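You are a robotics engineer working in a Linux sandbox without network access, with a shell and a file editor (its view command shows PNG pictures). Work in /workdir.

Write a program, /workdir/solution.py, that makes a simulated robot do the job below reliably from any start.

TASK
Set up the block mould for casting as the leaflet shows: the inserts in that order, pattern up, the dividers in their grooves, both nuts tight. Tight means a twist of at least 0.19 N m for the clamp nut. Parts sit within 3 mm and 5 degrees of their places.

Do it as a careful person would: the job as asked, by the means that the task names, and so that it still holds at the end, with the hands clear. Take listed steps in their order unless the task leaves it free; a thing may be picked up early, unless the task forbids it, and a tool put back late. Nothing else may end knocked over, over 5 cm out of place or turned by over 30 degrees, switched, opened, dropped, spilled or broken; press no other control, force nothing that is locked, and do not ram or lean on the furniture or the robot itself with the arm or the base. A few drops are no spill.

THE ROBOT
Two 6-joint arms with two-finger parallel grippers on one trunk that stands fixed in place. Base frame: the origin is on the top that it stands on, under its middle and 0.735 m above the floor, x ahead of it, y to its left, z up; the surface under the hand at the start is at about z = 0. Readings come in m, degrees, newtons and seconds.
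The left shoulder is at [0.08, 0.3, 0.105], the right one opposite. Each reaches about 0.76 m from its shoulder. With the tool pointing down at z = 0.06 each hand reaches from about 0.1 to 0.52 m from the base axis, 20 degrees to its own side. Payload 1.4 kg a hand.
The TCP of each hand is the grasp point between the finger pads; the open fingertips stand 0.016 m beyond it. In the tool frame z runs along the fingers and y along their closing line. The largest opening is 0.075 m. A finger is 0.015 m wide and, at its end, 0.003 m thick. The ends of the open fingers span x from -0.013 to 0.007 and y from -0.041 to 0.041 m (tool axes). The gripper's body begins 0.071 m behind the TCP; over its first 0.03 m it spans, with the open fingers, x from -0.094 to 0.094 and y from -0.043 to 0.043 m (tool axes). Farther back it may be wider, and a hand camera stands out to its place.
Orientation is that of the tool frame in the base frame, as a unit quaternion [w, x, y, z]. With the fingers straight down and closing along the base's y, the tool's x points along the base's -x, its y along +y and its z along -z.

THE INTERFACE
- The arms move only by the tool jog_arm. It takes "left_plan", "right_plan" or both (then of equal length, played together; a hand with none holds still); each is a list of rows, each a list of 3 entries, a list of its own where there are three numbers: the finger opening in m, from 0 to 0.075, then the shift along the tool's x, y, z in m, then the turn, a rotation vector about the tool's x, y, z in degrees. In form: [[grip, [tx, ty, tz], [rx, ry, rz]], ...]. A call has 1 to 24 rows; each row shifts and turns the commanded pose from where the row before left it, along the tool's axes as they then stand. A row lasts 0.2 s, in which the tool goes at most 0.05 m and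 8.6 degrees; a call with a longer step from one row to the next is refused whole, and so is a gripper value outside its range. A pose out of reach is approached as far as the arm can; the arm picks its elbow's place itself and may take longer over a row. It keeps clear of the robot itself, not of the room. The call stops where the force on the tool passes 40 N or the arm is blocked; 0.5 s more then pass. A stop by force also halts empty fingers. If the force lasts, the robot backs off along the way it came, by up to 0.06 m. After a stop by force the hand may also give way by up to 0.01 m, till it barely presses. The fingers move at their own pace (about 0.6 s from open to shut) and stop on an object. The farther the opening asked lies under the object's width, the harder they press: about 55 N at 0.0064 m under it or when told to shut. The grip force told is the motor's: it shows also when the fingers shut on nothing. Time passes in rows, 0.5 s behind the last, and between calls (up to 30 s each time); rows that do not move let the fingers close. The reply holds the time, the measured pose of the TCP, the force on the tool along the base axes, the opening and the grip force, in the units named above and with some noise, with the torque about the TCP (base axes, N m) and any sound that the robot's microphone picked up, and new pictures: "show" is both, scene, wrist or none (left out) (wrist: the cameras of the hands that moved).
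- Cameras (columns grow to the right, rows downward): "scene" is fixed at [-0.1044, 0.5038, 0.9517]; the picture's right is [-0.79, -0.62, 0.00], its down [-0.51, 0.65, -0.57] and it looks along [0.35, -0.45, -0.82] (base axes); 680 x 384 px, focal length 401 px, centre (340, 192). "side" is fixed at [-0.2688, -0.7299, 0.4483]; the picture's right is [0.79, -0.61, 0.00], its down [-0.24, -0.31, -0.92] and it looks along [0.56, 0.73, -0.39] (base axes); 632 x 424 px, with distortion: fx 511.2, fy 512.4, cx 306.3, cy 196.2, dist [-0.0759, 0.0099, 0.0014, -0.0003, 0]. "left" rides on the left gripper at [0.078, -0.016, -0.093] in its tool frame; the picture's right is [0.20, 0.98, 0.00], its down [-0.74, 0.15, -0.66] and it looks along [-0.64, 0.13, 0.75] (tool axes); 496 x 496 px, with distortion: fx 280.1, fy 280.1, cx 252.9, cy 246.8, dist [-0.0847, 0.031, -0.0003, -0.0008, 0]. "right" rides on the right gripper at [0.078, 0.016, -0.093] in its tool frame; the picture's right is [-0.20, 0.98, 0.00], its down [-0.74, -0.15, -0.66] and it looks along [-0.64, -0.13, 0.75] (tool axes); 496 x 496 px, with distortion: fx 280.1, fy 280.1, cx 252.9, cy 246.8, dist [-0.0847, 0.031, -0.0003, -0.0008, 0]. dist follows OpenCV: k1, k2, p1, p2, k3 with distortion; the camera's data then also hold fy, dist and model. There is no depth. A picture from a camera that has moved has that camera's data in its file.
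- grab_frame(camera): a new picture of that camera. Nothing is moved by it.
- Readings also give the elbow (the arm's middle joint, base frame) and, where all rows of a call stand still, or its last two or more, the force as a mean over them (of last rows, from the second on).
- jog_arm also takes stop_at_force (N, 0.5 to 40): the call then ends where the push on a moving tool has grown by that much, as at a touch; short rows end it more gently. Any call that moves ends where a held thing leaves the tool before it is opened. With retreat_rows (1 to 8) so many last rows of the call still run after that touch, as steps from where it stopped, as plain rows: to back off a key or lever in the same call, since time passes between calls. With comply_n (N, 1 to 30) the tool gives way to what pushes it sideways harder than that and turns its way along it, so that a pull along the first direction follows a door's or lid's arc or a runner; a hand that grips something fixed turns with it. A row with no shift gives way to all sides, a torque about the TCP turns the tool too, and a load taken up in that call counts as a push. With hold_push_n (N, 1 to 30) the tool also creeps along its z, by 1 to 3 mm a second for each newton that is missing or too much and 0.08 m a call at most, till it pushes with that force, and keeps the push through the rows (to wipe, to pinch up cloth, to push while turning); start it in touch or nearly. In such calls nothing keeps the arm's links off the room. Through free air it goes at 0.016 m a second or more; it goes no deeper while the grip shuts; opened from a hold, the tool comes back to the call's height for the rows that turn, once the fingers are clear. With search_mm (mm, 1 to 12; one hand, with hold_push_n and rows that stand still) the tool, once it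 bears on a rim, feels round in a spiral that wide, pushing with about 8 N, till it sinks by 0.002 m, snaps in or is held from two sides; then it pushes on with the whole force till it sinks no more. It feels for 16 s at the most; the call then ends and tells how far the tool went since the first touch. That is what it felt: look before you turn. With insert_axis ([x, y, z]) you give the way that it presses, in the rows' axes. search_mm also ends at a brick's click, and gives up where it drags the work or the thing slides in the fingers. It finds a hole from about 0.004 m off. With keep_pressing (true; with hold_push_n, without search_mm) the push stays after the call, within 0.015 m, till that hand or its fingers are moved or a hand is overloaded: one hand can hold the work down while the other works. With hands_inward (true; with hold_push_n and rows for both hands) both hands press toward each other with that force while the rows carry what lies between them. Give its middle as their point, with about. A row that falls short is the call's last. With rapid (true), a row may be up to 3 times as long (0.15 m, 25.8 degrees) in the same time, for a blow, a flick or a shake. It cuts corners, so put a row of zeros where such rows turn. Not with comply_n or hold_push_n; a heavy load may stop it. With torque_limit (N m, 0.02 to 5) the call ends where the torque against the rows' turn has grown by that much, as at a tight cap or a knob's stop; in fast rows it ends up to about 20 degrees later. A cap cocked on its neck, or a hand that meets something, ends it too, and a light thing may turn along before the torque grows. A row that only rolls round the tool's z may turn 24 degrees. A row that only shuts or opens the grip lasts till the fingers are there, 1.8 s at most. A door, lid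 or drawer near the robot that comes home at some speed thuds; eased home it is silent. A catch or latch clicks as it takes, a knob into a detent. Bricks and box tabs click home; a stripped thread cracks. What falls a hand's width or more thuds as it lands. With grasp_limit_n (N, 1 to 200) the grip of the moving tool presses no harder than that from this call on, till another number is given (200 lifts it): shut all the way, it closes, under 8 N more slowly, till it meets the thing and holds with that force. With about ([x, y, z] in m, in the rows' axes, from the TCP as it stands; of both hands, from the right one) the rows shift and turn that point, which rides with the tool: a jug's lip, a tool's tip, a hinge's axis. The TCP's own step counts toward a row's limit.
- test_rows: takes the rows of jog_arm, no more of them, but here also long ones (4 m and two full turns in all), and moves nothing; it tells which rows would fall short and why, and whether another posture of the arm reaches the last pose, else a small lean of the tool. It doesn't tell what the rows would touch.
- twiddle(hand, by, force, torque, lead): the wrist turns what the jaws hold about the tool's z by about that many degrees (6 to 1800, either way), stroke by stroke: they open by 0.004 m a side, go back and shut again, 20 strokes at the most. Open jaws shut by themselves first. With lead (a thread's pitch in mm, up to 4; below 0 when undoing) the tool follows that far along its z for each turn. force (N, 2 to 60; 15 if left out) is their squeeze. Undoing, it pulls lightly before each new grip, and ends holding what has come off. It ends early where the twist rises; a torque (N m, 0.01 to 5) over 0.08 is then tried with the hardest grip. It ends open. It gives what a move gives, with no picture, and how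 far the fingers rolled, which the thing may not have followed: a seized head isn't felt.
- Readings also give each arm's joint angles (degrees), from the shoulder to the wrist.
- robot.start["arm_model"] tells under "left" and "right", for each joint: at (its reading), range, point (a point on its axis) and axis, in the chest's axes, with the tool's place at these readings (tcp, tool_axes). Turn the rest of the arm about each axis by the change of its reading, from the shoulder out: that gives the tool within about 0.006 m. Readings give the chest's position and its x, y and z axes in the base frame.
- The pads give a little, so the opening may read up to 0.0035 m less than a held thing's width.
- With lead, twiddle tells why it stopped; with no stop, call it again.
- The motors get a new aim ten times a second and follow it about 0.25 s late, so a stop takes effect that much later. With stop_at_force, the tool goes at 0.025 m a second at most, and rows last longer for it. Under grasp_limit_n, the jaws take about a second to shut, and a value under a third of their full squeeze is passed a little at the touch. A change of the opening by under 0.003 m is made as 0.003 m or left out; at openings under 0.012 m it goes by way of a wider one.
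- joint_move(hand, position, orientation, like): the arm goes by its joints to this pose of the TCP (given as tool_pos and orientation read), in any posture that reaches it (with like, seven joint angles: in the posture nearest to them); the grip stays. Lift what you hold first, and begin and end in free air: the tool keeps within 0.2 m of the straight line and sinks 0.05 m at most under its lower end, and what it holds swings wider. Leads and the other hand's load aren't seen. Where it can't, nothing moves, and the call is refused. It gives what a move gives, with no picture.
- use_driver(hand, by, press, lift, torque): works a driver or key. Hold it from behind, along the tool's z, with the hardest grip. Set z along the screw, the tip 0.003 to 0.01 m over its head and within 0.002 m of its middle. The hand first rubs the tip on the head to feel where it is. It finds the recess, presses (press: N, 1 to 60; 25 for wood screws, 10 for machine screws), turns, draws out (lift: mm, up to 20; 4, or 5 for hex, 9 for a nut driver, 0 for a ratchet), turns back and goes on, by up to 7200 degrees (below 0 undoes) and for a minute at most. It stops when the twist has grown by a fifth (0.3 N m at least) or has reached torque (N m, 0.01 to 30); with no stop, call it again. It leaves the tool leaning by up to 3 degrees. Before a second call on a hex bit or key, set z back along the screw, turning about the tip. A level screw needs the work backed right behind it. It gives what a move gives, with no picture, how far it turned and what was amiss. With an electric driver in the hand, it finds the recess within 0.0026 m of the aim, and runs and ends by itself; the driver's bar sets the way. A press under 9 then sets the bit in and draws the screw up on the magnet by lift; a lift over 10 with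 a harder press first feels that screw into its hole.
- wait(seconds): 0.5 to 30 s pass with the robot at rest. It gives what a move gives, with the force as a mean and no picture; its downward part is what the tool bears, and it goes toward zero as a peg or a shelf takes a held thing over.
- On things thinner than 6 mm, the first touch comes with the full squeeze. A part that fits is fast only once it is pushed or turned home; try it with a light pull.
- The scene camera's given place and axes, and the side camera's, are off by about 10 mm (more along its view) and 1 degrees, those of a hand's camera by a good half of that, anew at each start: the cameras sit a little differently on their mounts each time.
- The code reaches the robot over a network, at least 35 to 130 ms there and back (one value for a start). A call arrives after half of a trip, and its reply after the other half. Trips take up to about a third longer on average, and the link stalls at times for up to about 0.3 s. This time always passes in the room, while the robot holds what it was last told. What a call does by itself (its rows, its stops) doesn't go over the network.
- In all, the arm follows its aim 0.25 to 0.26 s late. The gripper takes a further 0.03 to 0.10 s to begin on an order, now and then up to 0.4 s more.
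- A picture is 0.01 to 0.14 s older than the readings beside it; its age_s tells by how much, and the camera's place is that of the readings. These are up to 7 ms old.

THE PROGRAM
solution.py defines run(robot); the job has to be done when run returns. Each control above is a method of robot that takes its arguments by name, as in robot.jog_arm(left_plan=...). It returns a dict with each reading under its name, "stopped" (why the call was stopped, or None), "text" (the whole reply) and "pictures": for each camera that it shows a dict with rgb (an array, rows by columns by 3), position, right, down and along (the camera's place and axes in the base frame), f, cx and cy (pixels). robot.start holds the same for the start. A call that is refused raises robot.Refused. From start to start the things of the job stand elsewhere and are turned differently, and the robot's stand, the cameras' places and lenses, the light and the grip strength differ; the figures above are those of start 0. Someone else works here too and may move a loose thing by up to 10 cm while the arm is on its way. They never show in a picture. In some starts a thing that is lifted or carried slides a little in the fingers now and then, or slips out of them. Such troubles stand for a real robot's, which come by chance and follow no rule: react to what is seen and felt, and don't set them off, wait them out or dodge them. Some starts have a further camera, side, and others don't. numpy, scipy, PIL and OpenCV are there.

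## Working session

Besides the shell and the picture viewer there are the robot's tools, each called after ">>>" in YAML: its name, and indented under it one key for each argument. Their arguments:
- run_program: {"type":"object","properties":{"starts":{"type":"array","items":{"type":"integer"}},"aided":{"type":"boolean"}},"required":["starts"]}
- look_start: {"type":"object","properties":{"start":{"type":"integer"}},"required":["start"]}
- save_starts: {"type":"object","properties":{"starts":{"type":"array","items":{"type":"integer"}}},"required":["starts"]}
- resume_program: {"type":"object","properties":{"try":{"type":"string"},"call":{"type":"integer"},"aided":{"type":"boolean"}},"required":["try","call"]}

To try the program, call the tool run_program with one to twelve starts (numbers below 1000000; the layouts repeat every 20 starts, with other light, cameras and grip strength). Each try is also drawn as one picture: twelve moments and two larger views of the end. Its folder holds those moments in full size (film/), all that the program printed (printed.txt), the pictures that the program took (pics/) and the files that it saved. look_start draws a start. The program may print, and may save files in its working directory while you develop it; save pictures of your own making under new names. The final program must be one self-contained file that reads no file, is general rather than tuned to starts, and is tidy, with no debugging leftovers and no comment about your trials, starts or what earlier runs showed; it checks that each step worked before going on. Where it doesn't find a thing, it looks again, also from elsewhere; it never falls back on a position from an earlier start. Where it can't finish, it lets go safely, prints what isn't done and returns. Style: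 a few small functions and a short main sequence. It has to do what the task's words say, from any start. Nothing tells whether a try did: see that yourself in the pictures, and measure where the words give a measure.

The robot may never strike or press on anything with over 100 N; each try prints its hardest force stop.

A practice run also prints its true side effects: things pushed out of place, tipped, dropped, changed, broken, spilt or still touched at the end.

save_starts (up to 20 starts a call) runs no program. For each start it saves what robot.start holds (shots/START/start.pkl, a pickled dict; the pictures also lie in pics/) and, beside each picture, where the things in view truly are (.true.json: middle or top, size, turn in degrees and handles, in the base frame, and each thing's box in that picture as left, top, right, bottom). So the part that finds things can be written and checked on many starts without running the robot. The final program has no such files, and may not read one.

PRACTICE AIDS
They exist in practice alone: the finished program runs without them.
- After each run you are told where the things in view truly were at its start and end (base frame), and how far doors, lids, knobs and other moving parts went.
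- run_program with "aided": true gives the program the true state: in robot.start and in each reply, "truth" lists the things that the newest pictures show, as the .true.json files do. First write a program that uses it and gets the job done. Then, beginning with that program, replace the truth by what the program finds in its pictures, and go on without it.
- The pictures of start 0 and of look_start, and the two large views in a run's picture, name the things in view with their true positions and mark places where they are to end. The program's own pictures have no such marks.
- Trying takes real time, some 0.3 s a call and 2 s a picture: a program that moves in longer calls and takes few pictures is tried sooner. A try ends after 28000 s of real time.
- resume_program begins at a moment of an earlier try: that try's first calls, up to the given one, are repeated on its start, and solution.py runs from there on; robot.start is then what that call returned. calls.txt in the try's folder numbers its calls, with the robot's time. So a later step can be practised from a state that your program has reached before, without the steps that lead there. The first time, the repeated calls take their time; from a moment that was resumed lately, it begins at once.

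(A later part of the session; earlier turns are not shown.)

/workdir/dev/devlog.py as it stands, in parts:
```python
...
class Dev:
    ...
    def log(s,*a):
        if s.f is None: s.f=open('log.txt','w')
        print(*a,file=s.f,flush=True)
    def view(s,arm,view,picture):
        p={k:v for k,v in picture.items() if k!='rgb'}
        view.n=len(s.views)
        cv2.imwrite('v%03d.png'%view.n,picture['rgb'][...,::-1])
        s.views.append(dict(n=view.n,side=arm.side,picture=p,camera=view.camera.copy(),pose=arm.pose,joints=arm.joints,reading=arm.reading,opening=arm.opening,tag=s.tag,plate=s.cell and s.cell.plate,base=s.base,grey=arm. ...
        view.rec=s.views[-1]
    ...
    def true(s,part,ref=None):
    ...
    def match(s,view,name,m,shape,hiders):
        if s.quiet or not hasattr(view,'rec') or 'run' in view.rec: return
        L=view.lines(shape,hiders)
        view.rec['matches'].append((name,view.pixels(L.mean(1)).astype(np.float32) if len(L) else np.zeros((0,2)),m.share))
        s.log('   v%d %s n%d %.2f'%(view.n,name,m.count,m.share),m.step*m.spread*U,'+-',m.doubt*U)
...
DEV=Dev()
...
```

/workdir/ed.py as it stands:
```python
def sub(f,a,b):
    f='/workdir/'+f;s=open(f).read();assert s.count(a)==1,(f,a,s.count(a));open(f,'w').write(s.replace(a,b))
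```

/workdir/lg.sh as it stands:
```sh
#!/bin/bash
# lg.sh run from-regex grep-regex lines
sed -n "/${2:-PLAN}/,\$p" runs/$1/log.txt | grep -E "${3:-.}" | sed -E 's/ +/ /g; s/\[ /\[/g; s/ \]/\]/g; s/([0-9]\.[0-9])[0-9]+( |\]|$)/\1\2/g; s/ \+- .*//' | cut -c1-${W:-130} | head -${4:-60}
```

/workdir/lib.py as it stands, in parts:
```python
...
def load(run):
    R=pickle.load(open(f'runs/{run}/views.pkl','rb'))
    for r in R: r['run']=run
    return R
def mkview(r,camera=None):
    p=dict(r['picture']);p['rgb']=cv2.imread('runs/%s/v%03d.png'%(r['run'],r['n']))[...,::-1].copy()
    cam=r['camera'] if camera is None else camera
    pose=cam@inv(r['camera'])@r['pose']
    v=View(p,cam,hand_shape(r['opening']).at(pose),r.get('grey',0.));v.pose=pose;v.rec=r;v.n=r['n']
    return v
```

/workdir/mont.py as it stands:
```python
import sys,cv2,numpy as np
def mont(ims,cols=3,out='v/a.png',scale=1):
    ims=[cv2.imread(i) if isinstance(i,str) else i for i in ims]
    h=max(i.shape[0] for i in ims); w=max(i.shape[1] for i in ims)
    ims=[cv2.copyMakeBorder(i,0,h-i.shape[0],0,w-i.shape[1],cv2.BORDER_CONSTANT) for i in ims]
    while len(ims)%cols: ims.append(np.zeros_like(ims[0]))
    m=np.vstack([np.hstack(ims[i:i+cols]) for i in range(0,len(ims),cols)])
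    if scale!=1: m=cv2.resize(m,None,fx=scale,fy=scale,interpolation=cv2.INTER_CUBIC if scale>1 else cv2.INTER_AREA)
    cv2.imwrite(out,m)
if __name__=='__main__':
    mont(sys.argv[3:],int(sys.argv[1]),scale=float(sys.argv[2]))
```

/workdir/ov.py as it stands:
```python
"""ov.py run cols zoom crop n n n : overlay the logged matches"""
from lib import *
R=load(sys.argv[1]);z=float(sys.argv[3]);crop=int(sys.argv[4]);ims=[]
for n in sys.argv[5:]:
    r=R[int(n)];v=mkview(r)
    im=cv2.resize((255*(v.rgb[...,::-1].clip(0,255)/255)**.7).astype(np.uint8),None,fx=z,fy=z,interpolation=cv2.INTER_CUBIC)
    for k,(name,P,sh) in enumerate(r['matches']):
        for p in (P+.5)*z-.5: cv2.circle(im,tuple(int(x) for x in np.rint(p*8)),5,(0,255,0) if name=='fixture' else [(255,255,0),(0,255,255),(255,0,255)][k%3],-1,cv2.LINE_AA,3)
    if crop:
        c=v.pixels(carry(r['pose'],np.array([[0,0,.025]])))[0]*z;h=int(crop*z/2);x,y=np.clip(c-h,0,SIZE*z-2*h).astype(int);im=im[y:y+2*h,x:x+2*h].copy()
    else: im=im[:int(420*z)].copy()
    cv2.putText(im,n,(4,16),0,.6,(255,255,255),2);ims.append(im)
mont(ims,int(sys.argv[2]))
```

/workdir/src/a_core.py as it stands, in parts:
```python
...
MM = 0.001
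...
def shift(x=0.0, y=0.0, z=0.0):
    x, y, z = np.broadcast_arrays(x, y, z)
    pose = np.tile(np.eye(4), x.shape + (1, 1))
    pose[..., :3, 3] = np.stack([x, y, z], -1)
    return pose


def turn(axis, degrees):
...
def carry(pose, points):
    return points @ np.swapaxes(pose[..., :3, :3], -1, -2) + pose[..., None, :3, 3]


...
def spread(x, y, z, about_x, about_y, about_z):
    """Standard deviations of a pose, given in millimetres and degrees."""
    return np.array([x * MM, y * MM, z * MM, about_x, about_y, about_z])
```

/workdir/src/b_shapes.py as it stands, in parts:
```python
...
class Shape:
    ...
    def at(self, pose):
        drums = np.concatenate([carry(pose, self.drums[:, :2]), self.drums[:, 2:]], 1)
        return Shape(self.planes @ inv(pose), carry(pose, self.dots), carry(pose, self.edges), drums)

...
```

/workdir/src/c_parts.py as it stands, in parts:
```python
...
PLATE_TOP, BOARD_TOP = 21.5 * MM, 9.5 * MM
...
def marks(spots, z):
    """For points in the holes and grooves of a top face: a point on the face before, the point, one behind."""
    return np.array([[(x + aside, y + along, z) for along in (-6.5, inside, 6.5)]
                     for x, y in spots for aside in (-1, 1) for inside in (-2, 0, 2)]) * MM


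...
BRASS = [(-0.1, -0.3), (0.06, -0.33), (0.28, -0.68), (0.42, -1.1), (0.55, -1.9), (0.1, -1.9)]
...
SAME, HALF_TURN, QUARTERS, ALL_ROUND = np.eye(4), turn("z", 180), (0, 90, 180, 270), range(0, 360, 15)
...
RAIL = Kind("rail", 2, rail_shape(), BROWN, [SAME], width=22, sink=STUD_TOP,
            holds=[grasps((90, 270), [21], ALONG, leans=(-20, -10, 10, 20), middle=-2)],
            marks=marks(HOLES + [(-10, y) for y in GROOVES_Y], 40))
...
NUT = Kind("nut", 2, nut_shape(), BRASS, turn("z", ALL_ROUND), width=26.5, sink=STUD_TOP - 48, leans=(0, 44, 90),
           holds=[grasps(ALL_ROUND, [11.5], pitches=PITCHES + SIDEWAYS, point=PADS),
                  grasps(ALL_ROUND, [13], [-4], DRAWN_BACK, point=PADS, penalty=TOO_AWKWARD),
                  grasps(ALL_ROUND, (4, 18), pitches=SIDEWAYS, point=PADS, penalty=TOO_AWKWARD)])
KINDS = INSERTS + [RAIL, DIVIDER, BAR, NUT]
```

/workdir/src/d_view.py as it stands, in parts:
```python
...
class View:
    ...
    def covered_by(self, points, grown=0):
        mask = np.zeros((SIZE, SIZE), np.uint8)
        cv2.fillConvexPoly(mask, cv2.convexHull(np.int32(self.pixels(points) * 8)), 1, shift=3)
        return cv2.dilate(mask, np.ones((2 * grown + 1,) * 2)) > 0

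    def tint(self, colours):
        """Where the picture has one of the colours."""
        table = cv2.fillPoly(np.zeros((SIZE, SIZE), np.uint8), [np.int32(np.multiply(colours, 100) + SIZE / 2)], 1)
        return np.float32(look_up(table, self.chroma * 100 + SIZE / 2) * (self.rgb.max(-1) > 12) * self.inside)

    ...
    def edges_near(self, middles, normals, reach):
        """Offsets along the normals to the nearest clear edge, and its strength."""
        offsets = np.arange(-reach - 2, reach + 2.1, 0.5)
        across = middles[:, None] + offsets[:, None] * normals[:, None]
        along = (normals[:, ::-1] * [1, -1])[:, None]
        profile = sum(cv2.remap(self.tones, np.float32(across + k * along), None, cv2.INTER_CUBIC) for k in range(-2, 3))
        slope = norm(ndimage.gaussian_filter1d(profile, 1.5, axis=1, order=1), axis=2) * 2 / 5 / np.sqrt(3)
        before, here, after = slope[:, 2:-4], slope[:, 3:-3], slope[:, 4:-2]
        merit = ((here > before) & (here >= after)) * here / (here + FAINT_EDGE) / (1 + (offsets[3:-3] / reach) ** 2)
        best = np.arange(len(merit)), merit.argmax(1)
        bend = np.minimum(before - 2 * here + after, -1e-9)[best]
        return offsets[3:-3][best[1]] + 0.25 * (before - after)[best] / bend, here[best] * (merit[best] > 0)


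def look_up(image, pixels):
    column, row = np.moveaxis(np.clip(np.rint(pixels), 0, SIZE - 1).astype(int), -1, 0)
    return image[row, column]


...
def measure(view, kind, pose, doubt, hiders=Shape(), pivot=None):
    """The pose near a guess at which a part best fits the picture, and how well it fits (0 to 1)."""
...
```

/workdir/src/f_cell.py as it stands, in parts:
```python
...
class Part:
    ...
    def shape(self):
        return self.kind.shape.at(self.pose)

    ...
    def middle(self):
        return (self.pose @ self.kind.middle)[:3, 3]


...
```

View /workdir/v/a.png

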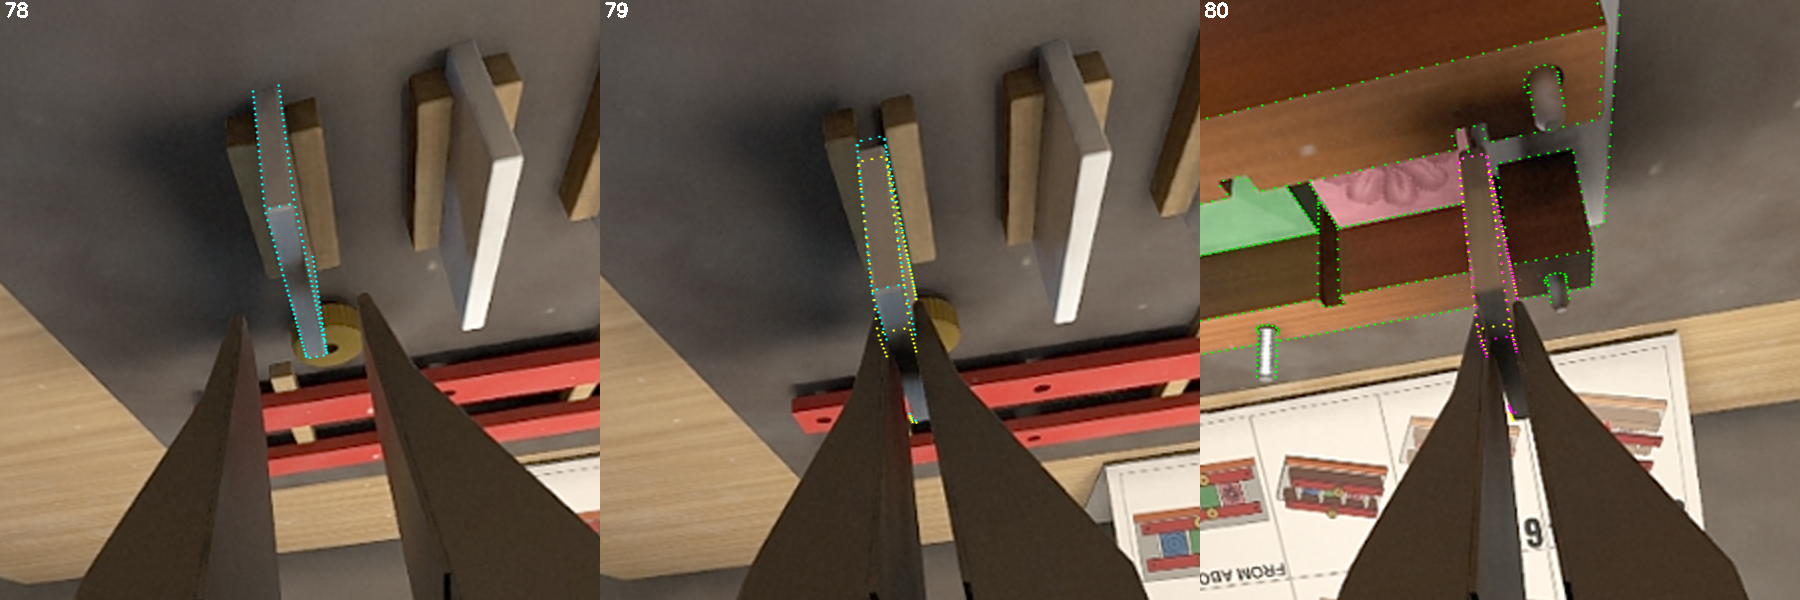

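```bash
cd /workdir; W=135 ./lg.sh 028_start34 "CHECKPOINT 1 " "PLAN|inspect|pick|closed|settle|RETRY|RESULT|TROUBLE|SOUND|jog|CHECKP|OUT" 26; grep -E "BEARINGS" runs/028_start34/log.txt | cut -c1-150; cat dev/p2.py; python3 ov.py 028_start34 3 1.1 0 36 37 38;  W=135 ./lg.sh 025_start14 "CHECKPOINT 1 " "PLAN|inspect|pick|closed|settle|RETRY|RESULT|TROUBLE|SOUND|jog|CHECKP|OUT" 12
```

```text
CHECKPOINT 1 flower insert call 102 t 154.6
PLAN pyramid insert (False, 'left', array([27.84, 0. , 25.62, -0. , -148. , -0.]), array([272.55, 411.66, 9.5 , 0. , 0. , 145.7]))
 inspect v35 fit 0.9 [0.9] [-1.9 -2.3 1.1 0.6 0.2 0.1]
 pick v36 fit 0.9 tilt 12 TRUE [2. -2.1 -1.9] tilt 12 dyaw 0.5
 OUT OF REACH left [12.1 -2.1 132.5 68.8 -1.4 13.0] ["n: row 2 (row 2: the arm would meet the robot's body; short by 0.0 m and 0.0 degr
TROUBLE the fingers met something TRUE [2. -2.1 -1.9] tilt 12 dyaw 0.5
PLAN pyramid insert (False, 'left', array([-29.03, 0. , 25.24, 170.7 , -0. , 57.1]), array([272.55, 411.66, 9.5 , 0. , 0. , -34.2]))
 inspect v39 fit 0.9 [0.9] [1.8 -4.3 0.8 -2.5 -2.2 -0.4]
 pick v40 fit 0.9 tilt 9 TRUE [2.3 -2.5 -1.1] tilt 12 dyaw 0.4
 closed 58.6 20.0 [-1.5 0. -0.6 0. 0.0 -0.]
TROUBLE the pyramid insert is not in the fingers TRUE [2.3 -2.5 -1.1] tilt 12 dyaw -0.6
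PLAN pyramid insert (False, 'left', array([0. , 29.03, 25.24, 106.02, -106.02, 35.4]), array([272.55, 411.66, 9.5 , 0. , 0. , 55.7]))
 inspect v43 fit 0.9 [0.9] [-6.7 -0.6 1.5 -1.7 0.9 0.0]
 pick v44 fit 0.9 tilt 9 TRUE [2.6 -2.8 -1.2] tilt 12 dyaw -0.7
 closed 59.8 18.6 [-0.9 0. -1.1 0. -0.0 -0.]
TROUBLE the pyramid insert is not in the fingers TRUE [2.6 -2.8 -1.2] tilt 12 dyaw -0.7
PLAN pyramid insert (False, 'left', array([-0. , -29.03, 25.24, -106.02, -106.02, -35.4]), array([272.55, 411.66, 9.5 , -0. , -0. , -12
 inspect v47 fit 0.9 [0.9] [5.0 1.8 1.3 2.6 -1.6 -0.3]
 pick v48 fit 0.9 tilt 9 TRUE [2.5 -2.3 -1.] tilt 12 dyaw -0.6
 closed 59.2 20.8 [-0.5 0. -0.0 0. -0.2 -0.]
TROUBLE the pyramid insert is not in the fingers TRUE [2.5 -2.3 -1.] tilt 12 dyaw -0.6
PLAN pyramid insert (False, 'left', array([29.03, 0. , 25.24, -0. , -143. , -0.]), array([272.55, 411.66, 9.5 , 0. , 0. , 145.7]))
 inspect v51 fit 0.9 [0.9] [-2.1 4.4 0.7 1.5 2.8 -0.2]
 pick v52 fit 0.9 tilt 9 TRUE [2.6 -1.8 -1.4] tilt 12 dyaw -0.5
 closed 58.9 17.9 [-0.7 0. 0.0 0. 0.0 0.]
TROUBLE the pyramid insert is not in the fingers TRUE [2.6 -1.8 -1.4] tilt 12 dyaw -0.5
BEARINGS left 5 True [-4.17  0.52 -0.77  0.93 -1.44 -3.76] [12.52  9.12  0.68] [ 0.03 -0.05]
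BEARINGS right 4 True [-5.03  0.84 -0.58  2.55  0.14 -2.73] [-28.45   8.01  -0.24] [ 0.03 -0.08]
def run(robot):
    import glob
    cks=sorted(glob.glob('/workdir/runs/025_start14/ck*.pkl'),key=lambda f:int(f.split('ck')[-1][:-4]))
    c=DEV.restore(robot,cks[1])
    for a in c.arms: a.command=None
    part=c.spare(INSERTS[1])[0];P0=part.pose;goal=c.plate@STEPS[1][1];k=part.kind
    arm=c.arms[0];DEV.log(part.middle,arm.stand)
    g,aw=grasps(QUARTERS,[9],(-20,-14,0,14),(-52,-45,-38,-28,-14),penalty=TOO_AWKWARD)
    obst=c.obstacles()
    for d in (0,-.006,.006):
        u=np.r_[part.middle[:2]-arm.stand,0];part.pose=shift(*u/norm(u)*d)@P0;part.pose=grounded(c,part)
        DEV.log('d',d,norm(part.middle[:2]-arm.stand))
        for (yaw,off,pitch),gr in zip(itertools.product(QUARTERS,(-20,-14,0,14),(-52,-45,-38,-28,-14)),g):
            h=part.pose@gr;m=arm.margin(arm.solve(h));m2=arm.margin(arm.solve(shift(z=.04)@h))
            if m>-3: DEV.log(yaw,off,pitch,'m %.0f %.0f'%(m,m2),arm.solve(h).round(),'strain %.1f'%strain(arm,h,.04),'gap %.0f'%(1e3*gap(arm.body(.067),shift(z=np.array([0,12,30])*MM)@h,obst)),arm.gets_to(h,.006),arm.gets_to(h,-.003))
CHECKPOINT 1 flower insert call 99 t 148.1
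PLAN pyramid insert False None None None
TROUBLE the pyramid insert cannot be reached TRUE [1.4 -9.8 -1.7] tilt 12 dyaw 0.8
PLAN pyramid insert False None None None
TROUBLE the pyramid insert cannot be reached TRUE [1.8 4.7 0.3] tilt 12 dyaw 0.6
PLAN pyramid insert False None None None
TROUBLE the pyramid insert cannot be reached TRUE [2. -5.5 0.5] tilt 12 dyaw 0.4
PLAN pyramid insert False left [-0. -23.2 25.1 -105.3 -105.3 -36.2] [272.3 411.3 9.5 -0. -0. -124.2]
 inspect v43 fit 0.9 [0.9] [2.6 4.5 2.5 3.0 -0.2 -1.4]
 pick v44 fit 0.9 tilt 11 TRUE [2.1 -2.1 -2.2] tilt 12 dyaw 0.6
 closed 47.0 19.9 [-0.7 0. 0.1 -0. -0.1 -0.]
PLAN pyramid insert True left [2.6 -0. 23.4 -179.6 0. 10.9] [325.5 46.3 17.5 0. 0. 175.7]
```

View /workdir/v/a.png

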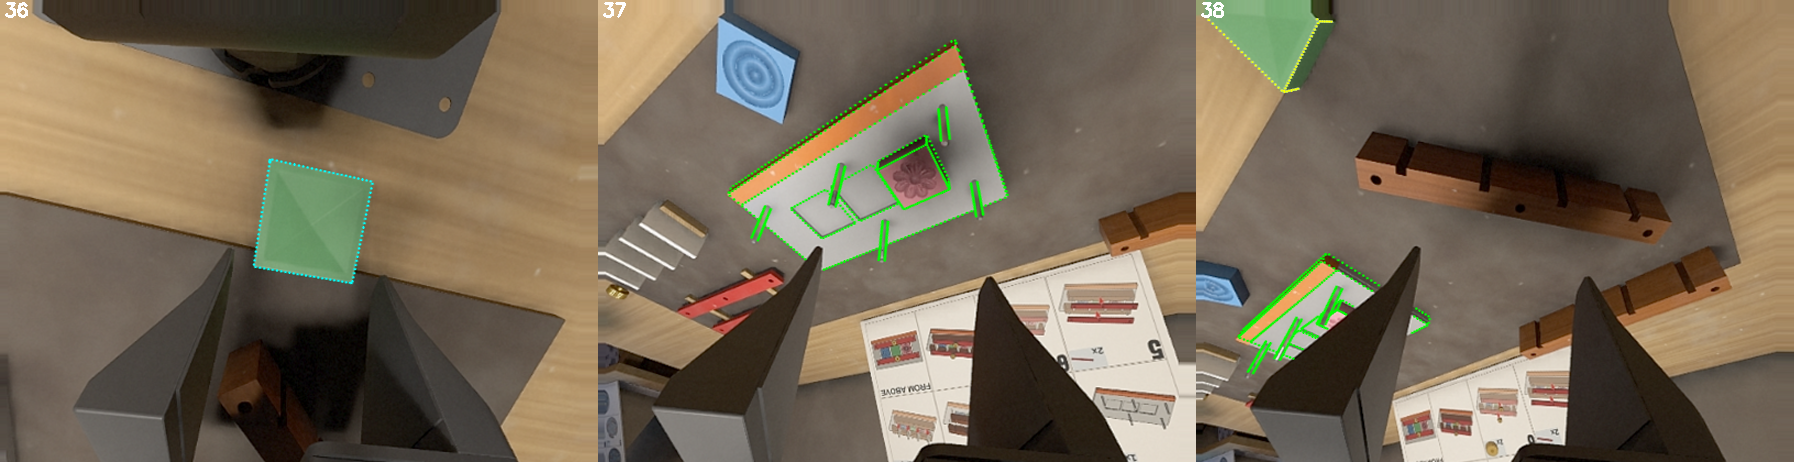

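```bash
cd /workdir; ls runs/028_start34 | grep -v "^v[0-9]" ; ls runs/028_start34/film | head -20; grep -n "grasp_limit" runs/028_start34/calls.txt | head -5 | cut -c1-250; sed -n '100,135p' runs/028_start34/calls.txt | cut -c1-140; python3 - <<'E'
import sys;sys.path.insert(0,'/workdir')
from lib import *
R=load('028_start34')
for n in (39,40,41,44,48): print(n,R[n]['joints'],R[n]['pose'][:3,3]*1e3,R[n]['time'],[ (t['name'],t['centre'],t['yaw']) for t in R[n]['truth'] if t['name'] in('grooved rail','pyramid insert')])
E
```

```text
calls.txt
ck102.pkl
ck60.pkl
film
film.png
log.txt
pics
printed.txt
solution.py
truth.pkl
views.pkl
00_0s.png
01_24s.png
02_51s.png
03_78s.png
04_106s.png
05_133s.png
06_168s.png
07_209s.png
08_261s.png
09_324s.png
10_407s.png
11_498s.png
100 153.2 s jog_arm
101 154.6 s jog_arm
102 154.6 s grab_frame
103 155.3 s test_rows
104 155.3 s test_rows
105 155.8 s test_rows
106 155.8 s test_rows
107 155.9 s test_rows
108 156.0 s test_rows
109 156.0 s test_rows
110 156.1 s test_rows
111 156.1 s test_rows
112 156.2 s test_rows
113 156.2 s test_rows
114 156.3 s test_rows
115 156.4 s test_rows
116 156.4 s test_rows
117 156.5 s test_rows
118 156.5 s test_rows
119 156.6 s test_rows
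120 156.6 s test_rows
121 156.7 s test_rows
122 156.7 s test_rows
123 156.8 s test_rows
124 156.8 s test_rows
125 156.9 s test_rows
126 156.9 s test_rows
127 157.0 s test_rows
128 157.1 s test_rows
129 157.1 s test_rows
130 157.2 s test_rows
131 157.2 s test_rows
132 157.2 s test_rows
133 157.3 s test_rows
134 157.3 s test_rows
135 157.4 s test_rows
39 [ 12.22   1.13 125.52  77.71  -0.25  13.57] [191.64 336.28  72.78] 184.0 [('pyramid insert', [0.15, 0.338, 0.014], 93.0), ('grooved rail', [0.316, 0.39, 0.029], 39.0), ('grooved rail', [0.497, 0.377, 0.029], 91.0)]
40 [ 11.18   5.39 128.16  73.19  -2.5   11.17] [189.87 338.65  50.91] 186.4 [('pyramid insert', [0.15, 0.338, 0.014], 93.0), ('grooved rail', [0.316, 0.39, 0.029], 39.0), ('grooved rail', [0.497, 0.377, 0.029], 91.0)]
41 [-37.4   -2.78  86.81  80.81   2.15   8.4 ] [271.52 135.51 210.75] 198.8 [('pyramid insert', [0.15, 0.338, 0.014], 92.0), ('grooved rail', [0.316, 0.391, 0.029], 39.0), ('grooved rail', [0.497, 0.377, 0.029], 91.0)]
44 [ 10.37   4.97 128.44  72.82  -3.09  10.35] [190.21 337.81  50.46] 211.8 [('pyramid insert', [0.15, 0.338, 0.014], 92.0), ('grooved rail', [0.316, 0.391, 0.029], 39.0), ('grooved rail', [0.497, 0.377, 0.029], 91.0)]
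48 [ 11.38   5.76 128.35  72.91  -2.44  11.5 ] [189.21 338.49  49.37] 236.9 [('pyramid insert', [0.15, 0.338, 0.014], 92.0), ('grooved rail', [0.317, 0.39, 0.029], 37.0), ('grooved rail', [0.497, 0.377, 0.029], 91.0)]
```

```bash
cd /workdir; cat > nc.py <<'E'
from lib import *
import re
DEV.log=lambda *a:None;DEV.quiet=True
for f in sorted(glob.glob('runs/028_start*/log.txt')):
    run=f.split('/')[1];R=load(run);L=open(f).read()
    ns=[int(x) for x in re.findall(r'RESULT nut v(\d+)',L)][:2]
    for n in ns:
      o=[]
      for m in (n-2,n):
        r=R[m];v=mkview(r)
        F=r['plate']@inv(shift(*r['base']['centre'][:2],PLATE_TOP)@turn('z',r['base']['yaw']+90))
        cs=carry(F,np.array([t['centre'] for t in r['truth'] if t['name']=='clamp nut']));c=cs[norm(cs-r['pose'][:3,3],axis=1).argmin()]
        p,ft=measure(v,NUT,shift(*c)@inv(NUT.middle),spread(3,3,2,2,2,1))
        body=cv2.erode(np.uint8(v.covered_by(NUT.shape.at(p).dots)&v.free),np.ones((7,7)))>0
        o+=[m,'%.2f in %.2f'%(ft,v.tint(BRASS)[body].mean()),np.percentile(v.chroma[body],[20,80],axis=0).T.ravel(),int(np.median(v.rgb[body][:,1]))]
      print(run[9:],*o)
E
python3 nc.py
```

```text
16 116 0.81 in 0.04 [ 0.01  0.01 -0.13  0.01] 254 118 0.82 in 0.41 [ 0.01  0.09 -0.57 -0.03] 254
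16 142 0.71 in 0.61 [ 0.26  0.62 -1.28 -0.92] 47 144 0.76 in 0.82 [ 0.25  0.37 -1.1  -0.9 ] 67
23 179 0.34 in 0.21 [ 0.42  0.7  -1.3  -0.58] 8 181 0.72 in 0.82 [ 0.33  0.43 -1.61 -1.1 ] 19
23 203 0.72 in 0.71 [ 0.25  0.58 -1.39 -0.94] 50 205 0.78 in 0.87 [ 0.25  0.31 -1.19 -0.94] 71
24 129 0.27 in 0.11 [ 0.25  0.65 -1.58 -0.62] 42 131 0.47 in 0.53 [ 0.11  0.58 -1.38 -0.71] 39
24 139 0.80 in 0.82 [ 0.34  0.42 -1.41 -1.07] 29 141 0.67 in 0.90 [ 0.31  0.37 -1.41 -1.17] 38
25 179 0.45 in 0.38 [ 0.4   0.56 -1.4  -1.03] 11 181 0.65 in 0.80 [ 0.35  0.44 -1.46 -1.1 ] 18
25 203 0.76 in 0.78 [ 0.37  0.48 -1.53 -1.1 ] 14 205 0.69 in 0.78 [ 0.35  0.44 -1.54 -1.22] 18
29 121 0.61 in 0.37 [-0.04  0.2  -0.76 -0.05] 204 123 0.63 in 0.46 [-0.04  0.22 -0.87 -0.01] 207
29 147 0.62 in 0.51 [ 0.39  0.64 -1.55 -1.15] 17 149 0.66 in 0.67 [ 0.37  0.6  -1.57 -1.22] 18
30 114 0.62 in 0.56 [ 0.36  0.47 -1.32 -0.97] 20 116 0.69 in 0.87 [ 0.28  0.46 -1.57 -1.01] 20
30 140 0.78 in 0.82 [ 0.23  0.38 -1.1  -0.93] 88 142 0.80 in 0.95 [ 0.15  0.24 -0.91 -0.71] 165
33 299 0.45 in 0.57 [ 0.27  0.41 -1.06 -0.66] 62 301 0.72 in 0.83 [ 0.29  0.38 -1.08 -0.84] 47
37 185 0.29 in 0.11 [ 0.24  0.54 -1.2  -0.56] 49 187 0.72 in 0.84 [ 0.29  0.36 -1.04 -0.88] 50
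37 206 0.35 in 0.15 [ 0.47  0.57 -1.51 -1.15] 14 208 0.51 in 0.53 [ 0.45  0.56 -1.66 -1.27] 17
38 164 0.73 in 0.75 [ 0.05  0.39 -1.31 -0.48] 93 166 0.81 in 0.92 [ 0.19  0.29 -1.18 -0.77] 87
38 192 0.58 in 0.50 [ 0.29  0.58 -1.3  -0.88] 22 194 0.76 in 0.91 [ 0.29  0.39 -1.42 -1.02] 32
39 218 0.79 in 0.86 [ 0.22  0.33 -1.23 -0.87] 79 220 0.80 in 0.92 [ 0.26  0.29 -1.14 -0.91] 67
39 245 0.47 in 0.31 [ 0.35  0.58 -1.25 -0.8 ] 8 247 0.72 in 0.87 [ 0.34  0.42 -1.54 -1.  ] 18
40 127 0.77 in 0.70 [ 0.31  0.42 -1.25 -0.91] 30 129 0.71 in 0.86 [ 0.3   0.38 -1.38 -0.94] 31
40 153 0.87 in 0.87 [ 0.08  0.25 -0.92 -0.57] 160 155 0.79 in 0.94 [ 0.18  0.24 -0.91 -0.76] 155
```

```bash
cd /workdir; rm -rf bak/src_028; cp -r src bak/src_028; cat ed.py; cat > e1.py <<'E'
from ed import sub
sub('src/d_view.py','''        profile = sum(cv2.remap(self.tones, np.float32(across + k * along), None, cv2.INTER_CUBIC) for k in range(-2, 3))
        slope = norm(ndimage.gaussian_filter1d(profile, 1.5, axis=1, order=1), axis=2) * 2 / 5 / np.sqrt(3)
''','''        profile = sum(cv2.remap(self.rgb, np.float32(across + k * along), None, cv2.INTER_CUBIC) + 12 for k in range(-2, 3))
        profile /= np.maximum(profile.mean(1, keepdims=True), 12)
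        slope = norm(ndimage.gaussian_filter1d(profile, 1.5, axis=1, order=1), axis=2) * 2 / np.sqrt(3)
''')
E
python3 e1.py; cat > mk.py <<'E'
from lib import *
import re
DEV.log=lambda *a:None;DEV.quiet=True
class C: pass
def scores(view,kind,pose):
    slides = np.arange(-62, 63) * MM
    pixels = view.pixels(carry(pose @ shift(y=slides), kind.marks.reshape(-1, 3))).reshape(len(slides), -1, 3, 2)
    before, inside, behind = np.moveaxis(look_up(cv2.GaussianBlur(view.tones, None, 0.8), pixels), 2, 0)
    contrast = np.minimum(norm(inside - before, axis=-1), norm(inside - behind, axis=-1)) - norm(before - behind, axis=-1) / 2
    return (np.clip(contrast, 0, 0.4) * look_up(view.free, pixels).all(-1)).sum(1)
for f in sorted(glob.glob('runs/%s_start*/log.txt'%sys.argv[1])):
    run=f.split('/')[1];R=load(run);cur=False;o=[]
    for l in open(f):
        if l.startswith('PLAN'): cur=l.startswith('PLAN rail');nh=0
        m=re.match(r' +(inspect|pick|held fit [\d. ]+) ?v(\d+)',l)
        if cur and m:
            if m.group(1).startswith('held'):
                nh+=1
                if nh not in (1,3): continue
            n=int(m.group(2));r=R[n];v=mkview(r)
            p=min((p for k,p,pl in r['parts'] if KINDS[k] is RAIL and not pl),key=lambda p:norm(p[:3,3]-r['pose'][:3,3]))
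            p,fit=measure(v,RAIL,p,spread(3,3,2.5,.7,.7,2.5))
            c=C();c.plate=r['plate'];DEV.cell=c;DEV.truth=r['truth'];DEV.base=r['base'];t=DEV.true(Part(RAIL,p))
            if 'dyaw' not in t: continue
            q=p@RAIL.middle@HALF_TURN@inv(RAIL.middle)
            if abs(float(t.split()[-1]))>90: p,q=q,p
            a,b=scores(v,RAIL,p),scores(v,RAIL,q)
            o.append('%s%.1f/%.1f'%(m.group(1)[0],a.max(),b.max())+('!' if a.max()<1.3*b.max()+.8 else ''))
    print(run[9:],*o)
E
python3 mk.py 028 > o1.txt & python3 mk.py 025 > o2.txt; wait; cat o1.txt o2.txt
```

```text
def sub(f,a,b):
    f='/workdir/'+f;s=open(f).read();assert s.count(a)==1,(f,a,s.count(a));open(f,'w').write(s.replace(a,b))
16 i10.7/1.1 p14.3/1.8 h7.2/1.4 h4.5/1.7 i11.6/2.8 p14.0/2.4 h10.4/1.6 h9.5/1.2
23 i11.8/2.5 p10.0/2.0 h9.6/2.0 h9.3/2.3 i12.6/2.4 p13.7/2.1 h10.7/1.6 h11.9/2.0 i14.5/3.3 p9.6/2.3 i8.1/2.0 p9.6/1.9 h4.0/1.8 h9.6/2.1
24 i13.0/2.2 p14.4/2.4 h9.0/1.5 i10.1/2.3 p11.4/1.8 h8.0/1.8 h5.6/1.7 i10.6/1.9 p9.5/2.0 h9.5/1.8 h9.7/1.9
25 i12.0/2.3 p11.9/2.1 h9.2/1.0 h8.6/1.2 i10.6/1.7 p8.4/1.7 h3.9/0.3 h1.2/2.5! i13.7/2.5 p12.0/2.9 h9.1/2.1 h1.7/0.4
29 i13.3/1.7 i10.9/1.3 p8.7/1.1 h6.7/1.4 h4.2/0.8 i10.5/2.1 p11.9/2.6 h8.5/1.7 h8.9/1.4
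30 i11.9/1.7 p11.1/1.0 h3.6/1.0 h6.3/1.4 i9.0/1.8 p11.2/1.5 h2.9/1.2
33 i11.7/2.3 p12.0/2.5 h10.5/1.8 h12.7/1.1 i0.8/0.9! p10.8/2.2 h6.4/2.2 h2.0/2.6!
34
37 i8.6/1.9 p10.5/1.6 h7.0/2.3 h4.8/1.3 i11.9/2.6 p11.7/2.6 h7.8/0.4 h4.4/0.8
38 i12.0/1.7 p12.0/2.1 h10.8/1.2 h10.7/1.9 i11.6/2.2 p11.2/2.0 i15.5/3.9 p14.7/3.4 h13.6/3.1 h11.8/1.7
39 i10.6/2.2 p13.6/1.6 h8.9/1.4 h10.2/1.3 i12.0/1.3 p14.0/2.1 h10.1/2.3 h6.3/1.1 i11.5/2.4 i11.6/1.7 p11.0/1.5 i14.2/3.9 p14.9/3.1 h12.3/3.6 h14.9/3.1
40 i11.7/2.4 p11.4/2.3 h8.4/2.2 h8.0/1.9 i10.8/2.4 p13.0/2.4 h9.1/1.8 h8.5/1.3
1 i11.9/1.8 p9.5/1.6 h7.2/2.2 h5.6/1.4 i11.2/2.4 p10.8/1.8 h3.8/1.4 h6.1/1.2
11 i10.0/2.5 p10.7/2.9 i14.4/1.8 p11.9/2.0 h5.1/1.5 i2.8/1.9! p7.7/2.1 h6.0/0.4 h3.9/1.5 i11.9/1.9 p10.9/2.1 h3.5/1.5 h2.6/1.7! i12.0/1.6 p14.2/2.4 h8.0/1.3 h8.6/1.7
12 i12.0/2.3 p11.2/1.7 h6.7/1.3 h8.1/1.2 i12.2/2.7 p13.3/3.1 h9.8/2.4
14 i12.0/1.9 p12.0/2.1 h7.7/1.4 h5.4/1.2 i10.1/1.7 p11.3/1.5 h6.3/1.4 h7.7/1.5
15 i12.0/2.5 p12.0/2.0 h9.5/1.3 h6.0/1.8 i12.0/3.0 p12.0/2.5 h8.1/1.8 h4.8/2.6
16 i11.0/0.9 p13.4/1.3 h7.0/1.2 h4.5/0.9 i12.0/1.8 p12.0/2.0 h7.1/1.7 h2.9/1.9!
2 i10.6/1.8 p10.9/2.0 h4.4/1.1 i3.3/3.5! p8.3/2.0 h2.4/0.4 h3.5/0.9 i11.9/2.5 p10.6/2.3 h6.4/0.6 h3.1/0.5
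6 i13.9/3.0 p10.1/2.2 h4.9/1.4 h6.0/1.7 i11.0/1.5 p9.7/1.4 h4.8/1.6 i12.0/1.4 p11.0/1.3 h5.4/0.8 h4.8/1.3
7 i8.2/2.4 p8.6/1.6 h5.4/1.1 h4.8/2.4 i14.4/2.2 p11.8/2.5 h4.9/1.5 h4.8/1.2
8 i12.0/1.5 p11.9/1.3 h3.2/0.6 h3.9/0.8 i12.0/2.5 p11.7/2.5 h8.1/1.6 h1.0/1.6!
```

```bash
cd /workdir; for f in runs/02[58]_start*/log.txt; do awk '/^PLAN/{n=($0~/PLAN nut/)} n&&/   down/{d=$0} n&&/RESULT nut/{print d}' $f; done | sed -E 's/ +/ /g; s/\[ /[/; s/.*down (.) \[([^ ]+) ([^ ]+) ([^ ]+) .*/\2,\3,\4/' | tr '\n' ' '
```

```text
0.07,-0.91,6.44 -0.43,0.7,5.4 0.71,-0.19,5.58 -2.11,0.16,6.24 -0.48,0.3,5.75 0.37,1.27,4.93 -0.23,0.33,6.03 0.16,-1.03,5.11 1.14,-0.17,5. 0.48,-0.77,5.06 -0.16,-1.32,5. -0.23,0.11,1.38 0.41,-0.99,4.54 -0.79,0.64,5.54 -0.42,0.53,5.38 -0.19,2.38,5.53 0.3,1.49,5.92 -0.58,1.92,8.39 0.86,-0.86,5.43 2.05,-14.,7.95 0.27,0.28,6.28 0.19,-0.85,5.4 1.54,1.03,4.26 0.28,0.76,5.84 -0.29,-0.25,5.49 0.99,-1.29,6.3 0.22,0.95,5.65 -1.89,-0.76,7.15 
```

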